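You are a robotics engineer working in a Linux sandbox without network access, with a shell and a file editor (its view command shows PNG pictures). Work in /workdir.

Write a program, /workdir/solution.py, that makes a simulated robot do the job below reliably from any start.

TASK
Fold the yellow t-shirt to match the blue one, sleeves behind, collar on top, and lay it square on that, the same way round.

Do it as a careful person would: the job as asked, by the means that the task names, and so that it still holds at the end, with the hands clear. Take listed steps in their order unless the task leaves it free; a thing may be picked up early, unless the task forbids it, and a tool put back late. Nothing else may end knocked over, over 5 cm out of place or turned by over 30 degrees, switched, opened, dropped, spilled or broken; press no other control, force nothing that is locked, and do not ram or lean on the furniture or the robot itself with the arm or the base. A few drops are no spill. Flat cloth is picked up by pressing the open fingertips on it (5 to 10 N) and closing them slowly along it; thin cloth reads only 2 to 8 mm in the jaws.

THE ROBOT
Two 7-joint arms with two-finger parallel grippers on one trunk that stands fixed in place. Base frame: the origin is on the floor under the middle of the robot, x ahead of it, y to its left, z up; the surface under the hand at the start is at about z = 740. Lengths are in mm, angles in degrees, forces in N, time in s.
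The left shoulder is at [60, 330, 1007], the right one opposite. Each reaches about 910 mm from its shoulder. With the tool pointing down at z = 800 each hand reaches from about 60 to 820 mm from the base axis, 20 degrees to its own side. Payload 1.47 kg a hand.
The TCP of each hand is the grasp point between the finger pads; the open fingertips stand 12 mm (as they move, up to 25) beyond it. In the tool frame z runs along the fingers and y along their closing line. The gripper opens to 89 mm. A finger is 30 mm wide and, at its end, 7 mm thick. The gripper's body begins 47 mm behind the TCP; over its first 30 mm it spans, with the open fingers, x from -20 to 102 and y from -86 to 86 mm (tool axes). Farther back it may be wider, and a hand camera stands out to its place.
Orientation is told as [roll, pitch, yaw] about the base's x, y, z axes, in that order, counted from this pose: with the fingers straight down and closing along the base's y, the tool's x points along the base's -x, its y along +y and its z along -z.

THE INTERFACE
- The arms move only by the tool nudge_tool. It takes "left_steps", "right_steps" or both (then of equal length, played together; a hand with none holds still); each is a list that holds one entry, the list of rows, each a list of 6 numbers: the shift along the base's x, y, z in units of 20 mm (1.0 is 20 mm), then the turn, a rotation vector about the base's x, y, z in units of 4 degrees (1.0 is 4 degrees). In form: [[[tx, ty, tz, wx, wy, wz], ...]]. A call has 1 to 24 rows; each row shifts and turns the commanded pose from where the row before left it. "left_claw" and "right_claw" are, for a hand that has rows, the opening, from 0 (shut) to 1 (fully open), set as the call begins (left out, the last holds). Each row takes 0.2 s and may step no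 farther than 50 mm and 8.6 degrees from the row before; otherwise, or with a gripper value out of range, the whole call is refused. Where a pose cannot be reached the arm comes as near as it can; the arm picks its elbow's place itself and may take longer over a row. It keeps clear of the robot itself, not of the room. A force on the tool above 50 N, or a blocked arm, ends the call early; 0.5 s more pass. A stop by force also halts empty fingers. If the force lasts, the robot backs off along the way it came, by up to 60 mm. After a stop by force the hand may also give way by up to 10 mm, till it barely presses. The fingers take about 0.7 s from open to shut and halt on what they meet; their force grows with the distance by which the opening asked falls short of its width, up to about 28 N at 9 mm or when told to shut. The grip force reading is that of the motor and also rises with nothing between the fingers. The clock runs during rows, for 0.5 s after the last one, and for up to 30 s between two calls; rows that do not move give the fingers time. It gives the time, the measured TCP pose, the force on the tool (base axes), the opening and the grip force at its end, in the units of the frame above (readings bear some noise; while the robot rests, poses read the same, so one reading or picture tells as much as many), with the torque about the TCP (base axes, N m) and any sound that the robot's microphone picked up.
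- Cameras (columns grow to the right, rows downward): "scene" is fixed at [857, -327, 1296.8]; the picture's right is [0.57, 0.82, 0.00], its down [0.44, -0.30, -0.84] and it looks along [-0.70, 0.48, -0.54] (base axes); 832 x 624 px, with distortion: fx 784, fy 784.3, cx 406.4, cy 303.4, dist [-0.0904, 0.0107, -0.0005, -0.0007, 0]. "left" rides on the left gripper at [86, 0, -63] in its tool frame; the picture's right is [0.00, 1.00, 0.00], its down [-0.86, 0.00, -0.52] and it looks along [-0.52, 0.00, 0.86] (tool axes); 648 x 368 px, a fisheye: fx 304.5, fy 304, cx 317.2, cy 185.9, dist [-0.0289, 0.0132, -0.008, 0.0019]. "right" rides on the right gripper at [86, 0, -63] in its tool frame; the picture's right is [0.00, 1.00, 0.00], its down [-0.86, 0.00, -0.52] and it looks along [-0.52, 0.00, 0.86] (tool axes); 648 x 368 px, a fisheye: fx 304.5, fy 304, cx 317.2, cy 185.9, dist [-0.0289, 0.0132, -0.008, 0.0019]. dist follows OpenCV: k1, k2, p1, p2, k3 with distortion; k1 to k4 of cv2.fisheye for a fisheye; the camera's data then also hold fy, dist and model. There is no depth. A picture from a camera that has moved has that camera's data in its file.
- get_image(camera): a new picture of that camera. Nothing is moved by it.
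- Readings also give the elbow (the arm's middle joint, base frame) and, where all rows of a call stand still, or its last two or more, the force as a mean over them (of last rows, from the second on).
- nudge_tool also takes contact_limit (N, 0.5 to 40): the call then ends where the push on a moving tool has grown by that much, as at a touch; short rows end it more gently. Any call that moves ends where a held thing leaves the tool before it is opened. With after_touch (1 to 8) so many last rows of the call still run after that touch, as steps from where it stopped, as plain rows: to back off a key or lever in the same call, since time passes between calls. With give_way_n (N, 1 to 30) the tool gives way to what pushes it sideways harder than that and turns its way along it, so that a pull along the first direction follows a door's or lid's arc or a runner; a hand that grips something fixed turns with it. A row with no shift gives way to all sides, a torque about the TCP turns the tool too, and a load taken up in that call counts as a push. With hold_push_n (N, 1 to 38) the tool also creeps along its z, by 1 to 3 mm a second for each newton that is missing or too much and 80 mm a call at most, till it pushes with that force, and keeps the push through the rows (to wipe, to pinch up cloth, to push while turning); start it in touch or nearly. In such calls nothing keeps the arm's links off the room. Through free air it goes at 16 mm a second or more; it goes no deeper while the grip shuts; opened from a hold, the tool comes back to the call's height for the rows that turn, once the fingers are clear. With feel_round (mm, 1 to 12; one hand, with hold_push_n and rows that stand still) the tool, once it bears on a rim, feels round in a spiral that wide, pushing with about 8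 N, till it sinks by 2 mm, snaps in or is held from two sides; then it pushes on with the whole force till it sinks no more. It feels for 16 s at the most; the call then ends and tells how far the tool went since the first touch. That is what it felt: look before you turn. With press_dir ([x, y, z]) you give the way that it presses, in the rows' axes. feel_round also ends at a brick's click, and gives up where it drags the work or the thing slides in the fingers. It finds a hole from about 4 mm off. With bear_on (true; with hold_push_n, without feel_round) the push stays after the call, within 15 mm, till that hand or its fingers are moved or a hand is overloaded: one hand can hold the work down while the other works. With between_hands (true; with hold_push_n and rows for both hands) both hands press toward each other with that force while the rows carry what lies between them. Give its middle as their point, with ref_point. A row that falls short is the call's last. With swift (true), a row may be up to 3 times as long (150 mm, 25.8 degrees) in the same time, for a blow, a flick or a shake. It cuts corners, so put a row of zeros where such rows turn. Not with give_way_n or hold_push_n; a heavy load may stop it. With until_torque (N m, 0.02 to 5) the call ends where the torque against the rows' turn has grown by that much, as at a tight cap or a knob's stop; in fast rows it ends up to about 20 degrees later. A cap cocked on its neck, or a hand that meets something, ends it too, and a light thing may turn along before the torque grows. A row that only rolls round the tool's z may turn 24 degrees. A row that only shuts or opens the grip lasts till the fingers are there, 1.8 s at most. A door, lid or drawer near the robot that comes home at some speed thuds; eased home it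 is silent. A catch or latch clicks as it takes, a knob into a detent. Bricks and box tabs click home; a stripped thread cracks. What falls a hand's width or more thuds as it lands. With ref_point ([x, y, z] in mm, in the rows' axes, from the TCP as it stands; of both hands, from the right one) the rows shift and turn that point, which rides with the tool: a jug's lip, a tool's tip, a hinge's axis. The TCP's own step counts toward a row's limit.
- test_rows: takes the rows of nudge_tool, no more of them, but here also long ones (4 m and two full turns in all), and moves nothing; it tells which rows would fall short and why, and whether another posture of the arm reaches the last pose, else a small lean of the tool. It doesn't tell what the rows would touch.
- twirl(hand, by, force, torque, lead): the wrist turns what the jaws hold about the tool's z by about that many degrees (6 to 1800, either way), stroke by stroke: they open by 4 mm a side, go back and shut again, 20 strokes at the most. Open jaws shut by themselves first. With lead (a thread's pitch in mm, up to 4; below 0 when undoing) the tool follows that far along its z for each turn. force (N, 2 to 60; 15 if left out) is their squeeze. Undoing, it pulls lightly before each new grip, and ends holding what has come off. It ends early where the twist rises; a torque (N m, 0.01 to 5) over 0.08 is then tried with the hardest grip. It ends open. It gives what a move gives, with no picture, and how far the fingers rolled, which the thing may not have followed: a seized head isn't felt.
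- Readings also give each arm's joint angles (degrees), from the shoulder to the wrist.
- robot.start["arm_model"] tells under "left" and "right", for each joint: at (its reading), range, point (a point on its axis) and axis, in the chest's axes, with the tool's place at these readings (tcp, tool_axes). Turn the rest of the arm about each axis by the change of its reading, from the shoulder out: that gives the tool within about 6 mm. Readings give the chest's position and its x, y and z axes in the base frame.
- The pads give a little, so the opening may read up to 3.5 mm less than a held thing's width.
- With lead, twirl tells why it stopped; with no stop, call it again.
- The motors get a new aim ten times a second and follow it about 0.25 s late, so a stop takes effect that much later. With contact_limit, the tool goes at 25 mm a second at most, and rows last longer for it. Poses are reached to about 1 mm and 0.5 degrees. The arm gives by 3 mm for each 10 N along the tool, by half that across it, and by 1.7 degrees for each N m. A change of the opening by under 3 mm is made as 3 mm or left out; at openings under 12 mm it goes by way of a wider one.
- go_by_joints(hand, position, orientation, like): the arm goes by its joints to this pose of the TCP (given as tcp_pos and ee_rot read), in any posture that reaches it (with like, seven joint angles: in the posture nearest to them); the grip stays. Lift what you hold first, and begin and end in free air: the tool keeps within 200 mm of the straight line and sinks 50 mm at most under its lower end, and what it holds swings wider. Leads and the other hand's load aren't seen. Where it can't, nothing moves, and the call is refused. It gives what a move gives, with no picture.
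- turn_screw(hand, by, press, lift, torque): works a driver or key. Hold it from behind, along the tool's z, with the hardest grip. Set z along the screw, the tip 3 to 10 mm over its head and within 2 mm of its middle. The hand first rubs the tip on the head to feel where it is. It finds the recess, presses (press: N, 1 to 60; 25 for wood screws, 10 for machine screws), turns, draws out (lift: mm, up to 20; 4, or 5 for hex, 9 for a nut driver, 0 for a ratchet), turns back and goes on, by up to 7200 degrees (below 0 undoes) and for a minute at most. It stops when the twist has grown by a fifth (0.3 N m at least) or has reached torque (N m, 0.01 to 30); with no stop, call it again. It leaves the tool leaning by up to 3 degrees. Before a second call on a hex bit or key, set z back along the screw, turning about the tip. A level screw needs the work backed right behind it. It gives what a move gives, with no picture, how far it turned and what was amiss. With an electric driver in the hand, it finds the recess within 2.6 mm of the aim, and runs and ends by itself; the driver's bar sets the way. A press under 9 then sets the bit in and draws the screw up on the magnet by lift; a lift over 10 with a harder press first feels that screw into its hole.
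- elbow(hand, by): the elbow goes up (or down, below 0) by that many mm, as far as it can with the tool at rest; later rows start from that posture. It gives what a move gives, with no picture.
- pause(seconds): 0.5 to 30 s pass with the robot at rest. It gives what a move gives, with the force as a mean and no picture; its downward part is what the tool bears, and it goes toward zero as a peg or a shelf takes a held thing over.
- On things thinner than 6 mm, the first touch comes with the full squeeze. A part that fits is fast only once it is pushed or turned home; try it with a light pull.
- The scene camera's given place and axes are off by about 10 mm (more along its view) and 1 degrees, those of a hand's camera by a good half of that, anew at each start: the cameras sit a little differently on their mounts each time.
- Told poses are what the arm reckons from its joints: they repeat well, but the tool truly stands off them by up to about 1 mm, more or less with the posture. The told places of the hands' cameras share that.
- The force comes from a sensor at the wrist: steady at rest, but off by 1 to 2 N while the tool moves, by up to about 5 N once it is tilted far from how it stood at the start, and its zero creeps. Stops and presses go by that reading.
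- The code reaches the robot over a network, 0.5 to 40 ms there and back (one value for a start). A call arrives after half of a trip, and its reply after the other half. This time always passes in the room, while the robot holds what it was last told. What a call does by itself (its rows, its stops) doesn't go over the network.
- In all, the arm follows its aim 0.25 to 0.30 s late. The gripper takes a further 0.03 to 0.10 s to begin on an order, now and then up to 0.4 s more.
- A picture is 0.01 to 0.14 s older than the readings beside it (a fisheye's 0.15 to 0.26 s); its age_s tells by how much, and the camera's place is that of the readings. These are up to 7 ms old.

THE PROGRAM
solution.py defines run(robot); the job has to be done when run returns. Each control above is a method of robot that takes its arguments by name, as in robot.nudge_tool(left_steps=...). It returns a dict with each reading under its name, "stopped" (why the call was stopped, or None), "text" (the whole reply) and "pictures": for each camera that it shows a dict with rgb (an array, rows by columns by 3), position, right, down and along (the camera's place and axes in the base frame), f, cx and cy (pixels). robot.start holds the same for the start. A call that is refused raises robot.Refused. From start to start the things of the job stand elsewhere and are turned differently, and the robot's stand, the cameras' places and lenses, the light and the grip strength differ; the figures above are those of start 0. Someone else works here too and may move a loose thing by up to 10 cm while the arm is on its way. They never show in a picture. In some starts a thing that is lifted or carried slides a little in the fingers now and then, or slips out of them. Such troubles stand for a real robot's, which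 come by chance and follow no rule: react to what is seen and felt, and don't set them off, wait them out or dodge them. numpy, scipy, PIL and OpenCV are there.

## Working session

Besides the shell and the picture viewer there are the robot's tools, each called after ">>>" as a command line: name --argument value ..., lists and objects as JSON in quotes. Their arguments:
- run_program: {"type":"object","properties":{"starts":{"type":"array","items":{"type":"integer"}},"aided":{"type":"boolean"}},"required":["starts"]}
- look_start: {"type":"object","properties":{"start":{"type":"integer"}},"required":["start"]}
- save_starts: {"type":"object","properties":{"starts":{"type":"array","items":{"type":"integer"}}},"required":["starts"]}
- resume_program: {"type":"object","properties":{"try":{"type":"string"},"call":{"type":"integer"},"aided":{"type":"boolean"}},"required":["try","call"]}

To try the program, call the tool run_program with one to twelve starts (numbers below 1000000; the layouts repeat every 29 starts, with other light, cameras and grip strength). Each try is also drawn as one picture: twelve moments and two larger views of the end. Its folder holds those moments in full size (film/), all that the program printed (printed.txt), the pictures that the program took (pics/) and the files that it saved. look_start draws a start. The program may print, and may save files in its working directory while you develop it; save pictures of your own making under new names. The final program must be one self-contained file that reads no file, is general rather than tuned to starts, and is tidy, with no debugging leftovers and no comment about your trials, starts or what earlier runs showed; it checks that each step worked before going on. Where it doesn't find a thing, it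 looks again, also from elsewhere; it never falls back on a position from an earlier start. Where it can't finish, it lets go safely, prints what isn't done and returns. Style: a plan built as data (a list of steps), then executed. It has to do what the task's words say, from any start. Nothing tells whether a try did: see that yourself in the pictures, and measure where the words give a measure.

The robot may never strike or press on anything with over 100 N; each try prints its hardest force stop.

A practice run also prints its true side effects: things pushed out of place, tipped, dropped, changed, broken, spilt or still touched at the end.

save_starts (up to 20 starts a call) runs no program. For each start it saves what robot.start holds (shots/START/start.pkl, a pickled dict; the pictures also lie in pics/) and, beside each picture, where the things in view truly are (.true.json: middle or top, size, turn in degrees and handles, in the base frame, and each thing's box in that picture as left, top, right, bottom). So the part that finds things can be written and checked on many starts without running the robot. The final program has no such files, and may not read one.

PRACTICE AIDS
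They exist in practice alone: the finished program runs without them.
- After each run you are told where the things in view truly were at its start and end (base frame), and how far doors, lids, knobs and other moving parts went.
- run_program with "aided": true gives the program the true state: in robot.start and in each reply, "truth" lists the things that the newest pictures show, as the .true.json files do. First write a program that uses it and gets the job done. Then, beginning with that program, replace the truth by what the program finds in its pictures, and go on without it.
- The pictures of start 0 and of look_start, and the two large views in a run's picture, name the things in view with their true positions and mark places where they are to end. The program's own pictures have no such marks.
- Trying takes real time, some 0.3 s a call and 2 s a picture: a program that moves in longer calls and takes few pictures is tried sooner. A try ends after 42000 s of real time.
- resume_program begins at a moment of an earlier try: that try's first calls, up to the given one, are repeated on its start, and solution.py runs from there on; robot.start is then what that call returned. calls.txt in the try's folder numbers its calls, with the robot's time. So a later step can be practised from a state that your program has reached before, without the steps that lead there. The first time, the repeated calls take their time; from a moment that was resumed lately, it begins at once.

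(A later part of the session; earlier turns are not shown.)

```bash
cd /workdir && ls runs | tail -20 && wc -l parts/*.py
```

```text
019_start6
019_start9
020_start0
020_start1
020_start11
020_start2
020_start6
020_start9
021_start0
021_start18
021_start2
021_start24
021_start4
021_start9
022_start1
022_start11
022_start17
022_start18
022_start22
022_start6
   53 parts/0_head.py
  253 parts/1_motion.py
  271 parts/2_vision.py
  440 parts/3_job.py
   51 parts/4_plan.py
 1068 total
```

```bash
cd /workdir && cat parts/0_head.py parts/1_motion.py
```

```text
"""Fold the yellow t-shirt like the blue one and lay it square on that one.

The shirt is spread face down with its collar toward the robot, its sides are
folded in, its hem is folded up, and the packet is lifted by the fold and turned
over onto the pile. Lengths are in mm and angles in degrees, in the base frame.
"""
from collections import namedtuple
from itertools import permutations, product

import cv2
import numpy as np
from scipy import ndimage
from scipy.optimize import least_squares
from scipy.spatial.transform import Rotation

HANDS = ("left", "right")
SIDE = {"left": 1, "right": -1}
TABLE = 740.0                     # height of the table top
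PILE_TOP = TABLE + 40.0


class Mishap(Exception):
    """A step did not work out."""


def unit(angle):
    return np.array([np.cos(np.radians(angle)), np.sin(np.radians(angle))])


def bearing(vector):
    return np.degrees(np.arctan2(vector[1], vector[0]))


def wrap(angle, period=360):
    return (angle + period / 2) % period - period / 2


def norm(vectors):
    return np.linalg.norm(vectors, axis=-1)


class Frame(namedtuple("Frame", "origin angle")):
    """A place on the table, with an axis and a cross axis to the left of it."""

    def at(self, along, across=0.0):
        return (self.origin + np.multiply.outer(along, unit(self.angle))
                + np.multiply.outer(across, unit(self.angle + 90)))

    def moved(self, along, across=0.0, turn=0.0):
        return Frame(self.at(along, across), self.angle + turn)

    def local(self, points):
        return (points - self.origin) @ np.array([unit(self.angle), unit(self.angle + 90)]).T
# ---------------------------------------------------------------- postures
# A pose is [x, y, z, heading, lean x, lean y]: the fingertips' place, the way
# that the hand's camera side faces, and the way and angle by which the fingers
# lean from straight down. An aim is a pose and how freely its heading, its
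# pitch (lean along the heading) and its roll (lean across it) may give.

SHOULDER = {hand: np.array([60.0, 330.0 * SIDE[hand], 1007.0]) for hand in HANDS}
TIP, WRIST, WRIST_OFFSET = 24.5, 271.3, 76.0   # from the tips: TCP, wrist joint
UPPER_ARM, FOREARM = 297.7, 351.2
SHORTEST, LONGEST = 245.0, 628.0               # usable span, shoulder to wrist
LOOSE, PINCHING, FIRM = (45, 35, 35), (18, 25, 3), (4, 4, 4)
HAND_BALLS = np.array([(0, 0, -20, 22), (0, 42, -70, 24), (0, -42, -70, 24),
                       (0, 18, -120, 42), (0, -18, -120, 42), (0, 0, -170, 46),
                       (86, 0, -87, 28), (-68, 0, -130, 32), (0, 0, -225, 48),
                       (0, 0, -271, 54)], float)
RADII = np.r_[HAND_BALLS[:, 3], 58, 58, 58, 68, 65]
COLUMNS = np.array([(60, y, z) for y in (-330, 330) for z in (790, 890, 990)], float)


def aim(point, z, heading, lean=(0, 0), slack=LOOSE):
    return np.r_[point[:2], z, heading, lean, slack].astype(float)


def raised(pose, height, slack=LOOSE):
    return aim(pose, pose[2] + height, pose[3], pose[4:6], slack)


def azimuth(hand, point):
    return bearing(point[:2] - SHOULDER[hand][:2])


def reach(hand, point):
    return norm(point[:2] - SHOULDER[hand][:2])


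def easiest(hand, point, heading):
    """Of the two headings with the same closing line, the one nearer to outward."""
    outward = azimuth(hand, point)
    return outward + wrap(heading - outward, 180)


def tool_axes(pose):
    c, s = unit(pose[3])
    lean = cv2.Rodrigues(np.radians([pose[5], -pose[4], 0.0]))[0]
    return lean @ np.array([[c, s, 0], [s, -c, 0], [0, 0, -1]])


def arm_shape(hand, pose):
    """The span from shoulder to wrist, and the centres of balls that cover the arm."""
    axes, shoulder = tool_axes(pose), SHOULDER[hand]
    wrist = pose[:3] - WRIST * axes[:, 2] - shoulder
    aside = wrist - (wrist @ axes[:, 2]) * axes[:, 2]
    wrist = wrist - aside * min(1.0, WRIST_OFFSET / (norm(aside) + 1e-6))
    span = norm(wrist)
    along = min((span ** 2 + UPPER_ARM ** 2 - FOREARM ** 2) / (2 * span), UPPER_ARM)
    up = np.array([0, 0, 1.0]) - wrist * wrist[2] / span ** 2
    elbow = wrist * along / span + up / norm(up) * np.sqrt(max(UPPER_ARM ** 2 - along ** 2, 0))
    links = [wrist + (elbow - wrist) * part for part in (0, 0.3, 0.65, 1)] + [elbow / 2]
    return span, np.vstack([pose[:3] + HAND_BALLS[:, :3] @ axes.T, shoulder + links])


def posture(aims, poses, longest=LONGEST, wall=1e4):
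    """Poses at the aims' places, turned as little as reach and clearance need."""
    moving = list(aims)
    resting = {hand: arm_shape(hand, poses[hand])[1] for hand in HANDS if hand not in aims}
    before = np.concatenate([poses[hand][3:6] for hand in moving])

    def faults(turns):
        balls, terms = dict(resting), [(turns - before) / 150]
        for hand, turn in zip(moving, turns.reshape(-1, 3)):
            wish = aims[hand]
            span, centres = arm_shape(hand, np.r_[wish[:3], turn])
            balls[hand], body, radii = centres, centres[1:10], RADII[1:10]
            lean = turn[1:] - wish[4:6]
            off = [turn[0] - wish[3], lean @ unit(turn[0]), lean @ unit(turn[0] + 90)]
            limits = np.r_[span - longest, SHORTEST - span,
                           abs(turn[0] - azimuth(hand, wish)) - 135,
                           TABLE + 12 + radii - body[:, 2], body[:, 0] + radii + 25 - wall,
                           (radii[:, None] + 90 - norm(body[:, None] - COLUMNS)).max(1)]
            terms += [off / wish[6:], np.maximum(limits, 0) / 1.5]
        gaps = norm(balls["left"][:, None] - balls["right"]) - RADII[:, None] - RADII
        return np.concatenate(terms + [np.maximum(18 - gaps, 0).ravel() / 2.5])

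    wished = np.concatenate([aims[hand][3:6] for hand in moving])
    fit = least_squares(faults, (wished + before) / 2, xtol=1e-3, ftol=1e-3, max_nfev=40)
    found = {hand: np.r_[aims[hand][:3], turn] for hand, turn in zip(moving, fit.x.reshape(-1, 3))}
    return {**poses, **found}


def rows_between(start, end, count):
    poses = np.linspace(start, end, count + 1)
    axes = np.array([tool_axes(pose) for pose in poses])
    turns = Rotation.from_matrix(axes[1:] @ axes[:-1].transpose(0, 2, 1)).as_rotvec(degrees=True)
    return np.c_[np.diff(poses[:, :3] - TIP * axes[:, :, 2], axis=0) / 20, turns / 4]


# ------------------------------------------------------------------ moving

class Arms:
    """Both arms: planned moves, pinching and letting go."""

    def __init__(self, robot):
        self.robot = robot
        self.reading = robot.pause(seconds=0.5)
        self.holding = ()
        self.wall = 1e4

    def poses(self):
        found = {}
        for hand in HANDS:
            turn = Rotation.from_euler("xyz", self.reading[hand + "_ee_rot"], degrees=True)
            camera, fingers = turn.apply([[-1, 0, 0], [0, 0, -1]])
            tips = self.reading[hand + "_tcp_pos"] + TIP * fingers
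            lean = unit(bearing(fingers)) * np.degrees(np.arccos(np.clip(-fingers[2], -1, 1)))
            upright = Rotation.from_rotvec([-lean[1], lean[0], 0], degrees=True).apply(camera)
            outward = azimuth(hand, tips)
            found[hand] = np.r_[tips, outward + wrap(bearing(upright) - outward), lean]
        return found

    def send(self, rows, claw=None, **options):
        for hand in rows:
            options[hand + "_steps"] = [np.asarray(rows[hand], float).tolist()]
            if claw is not None:
                options[hand + "_claw"] = claw
        self.reading = self.robot.nudge_tool(**options)

    def stay(self, hands, count=1, **options):
        self.send({hand: np.zeros((count, 6)) for hand in hands}, **options)

    def check_grip(self):
        for hand in self.holding:
            if self.reading[hand + "_grip_width"] < 0.9:
                raise Mishap(f"the {hand} hand has no hold of the cloth")

    def plan(self, path, longest):
        """Postures along a list of {hand: aim}, each with the index of the aim ahead."""
        poses = self.poses()
        last = {hand: np.r_[poses[hand], wish[6:]] for hand, wish in path[0].items()}
        planned = [(0, poses)]
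        for index, aims in enumerate(path):
            aims = {hand: wish.copy() for hand, wish in aims.items()}
            for hand, wish in aims.items():
                usual = 0.85 * azimuth(hand, wish) + 0.15 * last[hand][3]
                wish[3] = usual + wrap(wish[3] - usual)
            count = int(max(norm(aims[hand][:3] - last[hand][:3]) for hand in aims) // 130) + 1
            for part in np.arange(1, count + 1) / count:
                between = {hand: last[hand] + (aims[hand] - last[hand]) * part for hand in aims}
                poses = posture(between, poses, longest, self.wall)
                planned.append((index, poses))
            last = aims
        return planned

    def play(self, planned, hands, step, settle, options):
        """Run planned postures; if an arm falls short, give the index of the aim ahead."""
        turn = 24 if options.get("swift") else 8.2
        rows, ahead, places = [], [], []
        for (_, start), (index, end) in zip(planned, planned[1:]):
            count = 1
            while True:
                leg = np.stack([rows_between(start[hand], end[hand], count) for hand in hands], 1)
                if norm(leg[..., :3]).max() * 20 <= step and norm(leg[..., 3:]).max() * 4 <= turn:
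                    break
                count += 1
            rows += list(leg)
            ahead += [index] * count
            places += list(np.linspace([start[hand][:3] for hand in hands],
                                       [end[hand][:3] for hand in hands], count + 1)[1:])
        rows = np.array(rows + [0 * rows[0]] * settle)
        for first in range(0, len(rows), 24):
            self.send(dict(zip(hands, rows[first:first + 24].transpose(1, 0, 2))), **options)
            self.check_grip()
            if self.reading["stopped"]:
                if "contact_limit" in options:
                    return None
                raise Mishap(f"a move was stopped: {self.reading['stopped']}")
            if any("out of reach" in key for key in self.reading):
                misses = norm(places - np.array([self.poses()[hand][:3] for hand in hands])).max(1)
                first = min(first, len(ahead) - 1)
                return ahead[first + misses[first:first + 24].argmin()] if misses[-1] > 6 else None
        return None

    def move(self, path, step=46, settle=0, **options):
        """Follow a list of {hand: aim}. Where an arm falls short, plan the rest more modestly."""
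        hands = list(path[0])
        for attempt in range(4):
            ahead = self.play(self.plan(path, LONGEST - 8 * attempt), hands, step, settle, options)
            if ahead is None:
                return
            path = path[min(ahead + (attempt > 0), len(path) - 1):]
        if max(norm(self.poses()[hand][:3] - path[-1][hand][:3]) for hand in hands) > 25:
            raise Mishap("a place is out of reach")

    def rest(self):
        """Take each hand to its own side, with the arm untwisted."""
        poses = self.poses()
        if min(pose[2] for pose in poses.values()) < TABLE + 130:
            self.move([{hand: raised(pose, max(TABLE + 150 - pose[2], 0))
                        for hand, pose in poses.items()}])
        for hand in sorted(HANDS, key=lambda hand: poses[hand][0]):
            place = np.array([520.0, 560.0 * SIDE[hand], 1000.0])
            outward = azimuth(hand, place)
            self.reading = self.robot.go_by_joints(
                hand=hand, position=(place + [0, 0, TIP]).tolist(),
                orientation=[0.0, 0.0, float(wrap(outward + 180))],
                like=[-SIDE[hand] * outward, 15, 0, 90, 0, 75, 0])

    def hover(self, aims, opening):
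        """Bring the open hands over the aims; give the poses in which the tips touch there."""
        for hand, wish in aims.items():
            wish[3] = azimuth(hand, wish) + wrap(wish[3] - azimuth(hand, wish))
        level = posture(aims, {**self.poses(), **{hand: aims[hand][:6] for hand in aims}},
                        LONGEST - 4, self.wall)
        touch = {}
        for hand in aims:
            pose = level[hand]
            pitch, roll = pose[4:] @ unit(pose[3]), pose[4:] @ unit(pose[3] + 90)
            corner = np.abs(np.sin(np.radians([pitch, roll]))) @ [14.7, 44.5 * opening + 7]
            touch[hand] = pose + np.r_[unit(pose[3]) * np.clip(pitch * 0.3, -5, 5), corner, 0, 0, 0]
        self.move([{hand: raised(pose, 120, PINCHING) for hand, pose in touch.items()}],
                  claw=opening, settle=1)
        return touch

    def press_and_close(self, hands, force):
        press = dict(hold_push_n=force, press_dir=[0, 0, -1])
        for _ in range(8):
            self.stay(hands, 3, **press)
            if min(self.reading[hand + "_ft_force"][2] for hand in hands) > 0.4 * force:
                break
        self.stay(hands, 2, claw=0, **press)

    def pinch(self, touch, force):
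        """Press the open fingertips on the cloth and close them along it."""
        self.move([{hand: raised(pose, gap, FIRM) for hand, pose in touch.items()}
                   for gap in (37, 12)])
        self.press_and_close(touch, force)
        self.holding = tuple(touch)
        self.check_grip()

    def pinch_more(self, hands, opening, force):
        """Open these hands just above their ridge of cloth and gather the next layers into it."""
        self.send(dict.fromkeys(hands, [[0, 0, 0.5, 0, 0, 0]]))
        self.stay(hands, claw=opening)
        self.press_and_close(hands, force)
        self.check_grip()

    def release(self, opening=0.25, back=35):
        """Open a little and draw the fingers off the cloth lengthwise."""
        hands, self.holding = self.holding, ()
        self.stay(hands, claw=opening)
        clear = {hand: pose - np.r_[back * tool_axes(pose)[:, 2], 0, 0, 0]
                 for hand, pose in self.poses().items() if hand in hands}
        self.move([{hand: raised(pose, 0, FIRM) for hand, pose in clear.items()},
                   {hand: raised(pose, 110) for hand, pose in clear.items()}], step=35)
```

```bash
cd /workdir && cat parts/2_vision.py
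```

```text
# ------------------------------------------------------------------ seeing
# Pictures are resampled onto a level grid: rows run along x, columns along y.

CELL = 1.5
GRID = np.stack(np.meshgrid(np.arange(130, 1040, CELL), np.arange(-700, 850, CELL),
                            indexing="ij"), -1).astype(np.float32)
Overhead = namedtuple("Overhead", "rgb seen red green")   # red, green: log R/G, log G/B


def to_place(cells):
    return GRID[0, 0] + np.asarray(cells, float) * CELL


def to_cell(places):
    return (np.asarray(places) - GRID[0, 0]) / CELL


def disc(radius):
    return cv2.getStructuringElement(cv2.MORPH_ELLIPSE, (2 * int(radius / CELL) + 1,) * 2)


def filled(polygon):
    cells = np.round(to_cell(polygon)[:, ::-1]).astype(np.int32)
    return cv2.fillPoly(np.zeros(GRID.shape[:2], np.uint8), [cells], 1) > 0


def largest_outline(mask):
    """The outline of the largest patch, as places 2 mm apart, or None."""
    mask = cv2.morphologyEx(mask.astype(np.uint8), cv2.MORPH_OPEN, disc(3))
    mask = cv2.morphologyEx(mask, cv2.MORPH_CLOSE, disc(4.5))
    contours = cv2.findContours(mask, cv2.RETR_EXTERNAL, cv2.CHAIN_APPROX_NONE)[0]
    contour = max(contours, key=cv2.contourArea, default=None)
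    if contour is None or cv2.contourArea(contour) * CELL ** 2 < 8000:
        return None
    line = ndimage.gaussian_filter1d(to_place(contour[:, 0, ::-1]), 1.5, axis=0, mode="wrap")
    return resampled(line, 2.0)


def resampled(polygon, spacing):
    closed = np.vstack([polygon, polygon[:1]])
    run = np.r_[0, np.cumsum(norm(np.diff(closed, axis=0)))]
    return np.c_[tuple(np.interp(np.arange(0, run[-1], spacing), run, part) for part in closed.T)]


def camera_axes(picture):
    return np.array([picture["right"], picture["down"], picture["along"]]).T


def overhead(picture, height):
    """What a hand's camera shows of the level at this height, without its open fingers."""
    offset = np.dstack([GRID, np.full(GRID.shape[:2], height)]) - picture["position"]
    x, y, z = np.moveaxis((offset @ camera_axes(picture)).astype(np.float32), -1, 0)
    radius = np.hypot(x, y) + 1e-6
    angle = np.arctan2(radius, z)
    scale = angle * np.polyval(np.r_[picture["dist"][::-1], 1], angle ** 2) / radius
    column = (picture["f"] * x * scale + picture["cx"]).astype(np.float32)
    row = (picture["fy"] * y * scale + picture["cy"]).astype(np.float32)
    rows, columns = picture["rgb"].shape[:2]
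    middle = np.abs(column - columns / 2)
    below = row - 0.62 * rows
    fingers = (below > 0) & (middle > 85 - 0.1 * below) & (middle < 170 + 1.2 * below)
    seen = (angle < 1.0) & (row > 1) & (row < rows - 2) & (middle < columns / 2 - 2) & ~fingers
    rgb = cv2.remap(picture["rgb"], column, row, cv2.INTER_LINEAR).astype(np.float32)
    logs = np.log(cv2.GaussianBlur(rgb, (0, 0), 0.8) + 4)
    return Overhead(rgb, seen, logs[..., 0] - logs[..., 1], logs[..., 1] - logs[..., 2])


def matching_places(first, second, half=12, search=24):
    """Pairs of cells that show the same patch in two (texture, seen) views."""
    (a, seen_a), (b, seen_b), edge = first, second, half + search
    both = (seen_a & seen_b).astype(np.uint8)
    both[:edge] = both[-edge:] = both[:, :edge] = both[:, -edge:] = 0
    features = cv2.goodFeaturesToTrack(a[..., 0].copy(), 90, 0.01, 10, mask=both, blockSize=11)
    for j, i in [] if features is None else features.reshape(-1, 2).astype(int):
        score = cv2.matchTemplate(b[i - edge:i + edge + 1, j - edge:j + edge + 1],
                                  a[i - half:i + half + 1, j - half:j + half + 1],
                                  cv2.TM_CCOEFF_NORMED)
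        m, n = np.unravel_index(score.argmax(), score.shape)
        best = score[m, n]
        if best < 0.8 or not (0 < m < 2 * search and 0 < n < 2 * search):
            continue
        peak = [(low - high) / (2 * (low + high - 2 * best) - 1e-9)
                for low, _, high in (score[m - 1:m + 2, n], score[m, n - 1:n + 2])]
        score[max(m - 3, 0):m + 4, max(n - 3, 0):n + 4] = -1
        if score.max() < best - 0.06:
            yield (i, j), (i + m - search + peak[0], j + n - search + peak[1])


def mount_errors(pictures, height=TABLE + 15):
    """How each camera truly sits: the shift and turn that make matching rays meet."""
    views = []
    for picture in pictures:
        view = overhead(picture, height)
        logs = np.log(cv2.GaussianBlur(view.rgb, (0, 0), 1) + 12)
        views.append((logs - cv2.GaussianBlur(logs, (0, 0), 10),
                      cv2.erode(view.seen.astype(np.uint8), disc(22)) > 0))
    matches = [((a, b), cells) for a in range(len(views)) for b in range(a)
               for cells in matching_places(views[a], views[b])]
    if len(matches) < 60:
        raise Mishap("the pictures have too little in common")
    shots, cells = (np.array(part) for part in zip(*matches))
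    eyes = np.array([picture["position"] for picture in pictures])[shots]
    axes = np.array([camera_axes(picture) for picture in pictures])[shots]
    owner = np.array([HANDS.index(picture["hand"]) for picture in pictures])[shots]
    rays = np.dstack([to_place(cells), np.full(shots.shape, height)]) - eyes
    rays = np.einsum("nsji,nsj->nsi", axes, rays)
    usual = np.array([4, 4, 4] + [np.radians(0.5)] * 3)

    def gaps(errors):
        errors = errors.reshape(2, 6) * usual
        turns = Rotation.from_rotvec(errors[:, 3:]).as_matrix()[owner]
        starts = eyes + np.einsum("nsij,nsj->nsi", axes, errors[owner, :3])
        ways = np.einsum("nsij,nsj->nsi", axes @ turns, rays)
        across = np.cross(ways[:, 0], ways[:, 1])
        return np.sum((starts[:, 1] - starts[:, 0]) * across, 1) / (norm(across) + 1e-9)

    errors = np.zeros(12)
    for scale in (6, 2, 1):
        errors = least_squares(lambda e: np.r_[gaps(e) / scale, e], errors, loss="cauchy").x
    return dict(zip(HANDS, errors.reshape(2, 6) * usual))


def corrected(picture, error):
    axes = camera_axes(picture)
    right, down, along = (axes @ Rotation.from_rotvec(error[3:]).as_matrix()).T
    return {**picture, "position": picture["position"] + axes @ error[:3],
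            "right": right, "down": down, "along": along}


def agreed(masks, views, share):
    """Where more than this share of the views that see a cell have it in their mask."""
    votes = sum((mask & view.seen).astype(int) for mask, view in zip(masks, views))
    return votes > share * sum(view.seen.astype(int) for view in views)


def is_yellow(view, tint):
    return (view.green - tint[1] > 0.48) & (view.red - tint[0] > 0.1)


def is_blue(view, tint):
    return view.green - tint[1] < -0.08


def is_print(view, tint):
    return (view.red - tint[0] > 0.7) & (view.green - tint[1] < 0.45)


def table_bounds(views, tints):
    """The near, far, right and left edges of the table."""
    top = agreed([(np.abs(view.red - tint[0]) < 0.12) & (np.abs(view.green - tint[1]) < 0.12)
                  for view, tint in zip(views, tints)], views, 0.5)
    outline = largest_outline(cv2.morphologyEx(top.astype(np.uint8), cv2.MORPH_OPEN, disc(15)))
    if outline is None:
        raise Mishap("the table is not to be seen")
    top = filled(cv2.convexHull(outline.astype(np.float32))[:, 0])
    rows, columns = (np.flatnonzero(count > 0.55 * count.max()) for count in (top.sum(1), top.sum(0)))
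    (near, right), (far, left) = to_place([(rows[0], columns[0]), (rows[-1], columns[-1])])
    return near, far, right, left


def box_of(outline, toward):
    """The frame and size (length, width) of a boxy outline, its axis nearest to a bearing."""
    def spread(angle):
        local = Frame(outline.mean(0), angle).local(outline)
        low, high = np.percentile(local, [6, 94], axis=0)
        return np.minimum(np.abs(np.c_[local - low, local - high]).min(1), 6).mean()

    frame = Frame(outline.mean(0), min(toward + np.arange(-40, 40.1, 0.5), key=spread))
    local = frame.local(outline)
    low, high = local.min(0), local.max(0)
    low[1], high[1] = np.percentile(local[:, 1], [8, 92])
    return Frame(frame.at(*(low + high) / 2), frame.angle), high - low


def rectangle(frame, size, margin=0.0):
    corners = np.array([(1, 1), (1, -1), (-1, -1), (-1, 1)]) * (np.asarray(size) / 2 + margin)
    return frame.at(*corners.T)


# ----------------------------------------------------------- reading the shirt
# Half of the spread shirt: (way from the collar end, half width).

HALF_SHIRT = np.array([(14, 0), (2, 46), (22, 72), (46, 122), (80, 182), (170, 195),
                       (180, 154), (428, 156), (428, 0)], float)
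LENGTH, HEM = 428.0, 312.0
SHIRT = resampled(np.vstack([HALF_SHIRT, HALF_SHIRT[-2:0:-1] * [1, -1]]), 8.0)
IS_COLLAR = SHIRT[:, 0] < 25
IS_SLEEVE = (SHIRT[:, 0] >= 25) & (SHIRT[:, 0] < 200)
IS_SIDE = (SHIRT[:, 0] >= 200) & (SHIRT[:, 0] < LENGTH - 35)
Corner = namedtuple("Corner", "place outward angle")


class Cloth:
    """The yellow shirt as seen from above."""

    def __init__(self, outline, print_mask):
        self.outline = outline
        self.mask = filled(outline)
        self.middle = to_place(ndimage.center_of_mass(self.mask))
        self.area = self.mask.sum() * CELL ** 2
        self.print = print_mask & self.mask
        self.face_up = self.print.sum() * CELL ** 2 > 120
        inside, outside = (cv2.distanceTransform(part.astype(np.uint8), cv2.DIST_L2, 5)
                           for part in (self.mask, ~self.mask))
        self.depths = (inside - outside) * CELL

    def depth(self, places):
        """How far places lie inside the outline."""
        return ndimage.map_coordinates(self.depths, to_cell(places).T, order=1, mode="nearest")

    def corners(self, arm=14):
        line = self.outline
        back, on = np.roll(line, arm, 0) - line, np.roll(line, -arm, 0) - line
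        angles = np.degrees(np.arccos(np.clip(np.sum(back * on, 1) / norm(back) / norm(on), -1, 1)))
        angles[self.depth(line + (back + on) / 2) < 0] = 180
        sharpest = ndimage.minimum_filter1d(angles, 2 * arm + 1, mode="wrap") == angles
        return [Corner(line[i], bearing(-back[i] - on[i]), angles[i])
                for i in np.flatnonzero(sharpest & (angles < 165))]

    def fitted(self, frame, points, weights):
        """The frame nearby in which these points lie best on the outline, and their misses."""
        def misses(shift):
            return self.depth(Frame(frame.origin + shift[:2], frame.angle + shift[2]).at(*points.T))

        shift = least_squares(lambda shift: misses(shift) * weights, np.full(3, 0.5), loss="soft_l1",
                              f_scale=3, diff_step=0.05, max_nfev=30).x
        return Frame(frame.origin + shift[:2], wrap(frame.angle + shift[2])), misses(shift)

    def as_spread(self):
        """The frame (collar end, toward the hem) of the best fitting spread shirt, and its misses."""
        weights = np.where(IS_COLLAR | IS_SIDE, 1.0, 0.08)
        guesses = [Frame(self.middle - unit(angle) * 0.55 * LENGTH, angle) for angle in range(0, 360, 10)]
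        guesses.sort(key=lambda frame: np.abs(self.depth(frame.at(*SHIRT.T)) * weights).mean())
        return min((self.fitted(frame, SHIRT, weights) for frame in guesses[:6]),
                   key=lambda fit: np.abs(fit[1] * weights).mean())

    def hem(self):
        """The hem's corners, if they show; first the one that is left when laid face down."""
        shape = SHIRT[SHIRT[:, 0] > LENGTH - 160] - [LENGTH, 0]
        found = [(6.0, ())]
        for first, second in permutations(self.corners(), 2):
            span = norm(first.place - second.place)
            frame = Frame((first.place + second.place) / 2, bearing(first.place - second.place) - 90)
            if 0.86 < span / HEM < 1.08 and frame.local(self.middle)[0] < -60:
                misses = self.fitted(frame, shape * [1, (span + 10) / HEM], 1)[1]
                found.append((np.sqrt(np.mean(misses ** 2)), (first, second)))
        corners = min(found, key=lambda pair: pair[0])[1]
        return corners[::-1] if self.face_up else corners

    def corner_near(self, place):
        near = [corner for corner in self.corners() if norm(corner.place - place) < 60]
        return min(near, key=lambda corner: norm(corner.place - place) + corner.angle / 2, default=None)

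    def farthest(self, angle):
        """The corner that stands out most toward a bearing."""
        return max(self.corners(), key=lambda corner: corner.place @ unit(angle) - corner.angle / 4)

    def ends(self):
        """The two corners that lie farthest apart."""
        return max(permutations(self.corners(), 2),
                   key=lambda two: norm(two[0].place - two[1].place))

    def extent(self, start, angle):
        """How far the cloth extends from a place toward a bearing."""
        ways = np.arange(0, 480.0)
        inside = np.flatnonzero(self.depth(Frame(start, angle).at(ways)) > 0)
        return ways[inside[-1]] if len(inside) else 0.0

    def widths(self, frame, alongs, side):
        """How far the cloth extends to one side of a frame's axis."""
        return np.array([self.extent(frame.at(along), frame.angle + 90 * side) for along in alongs])
```

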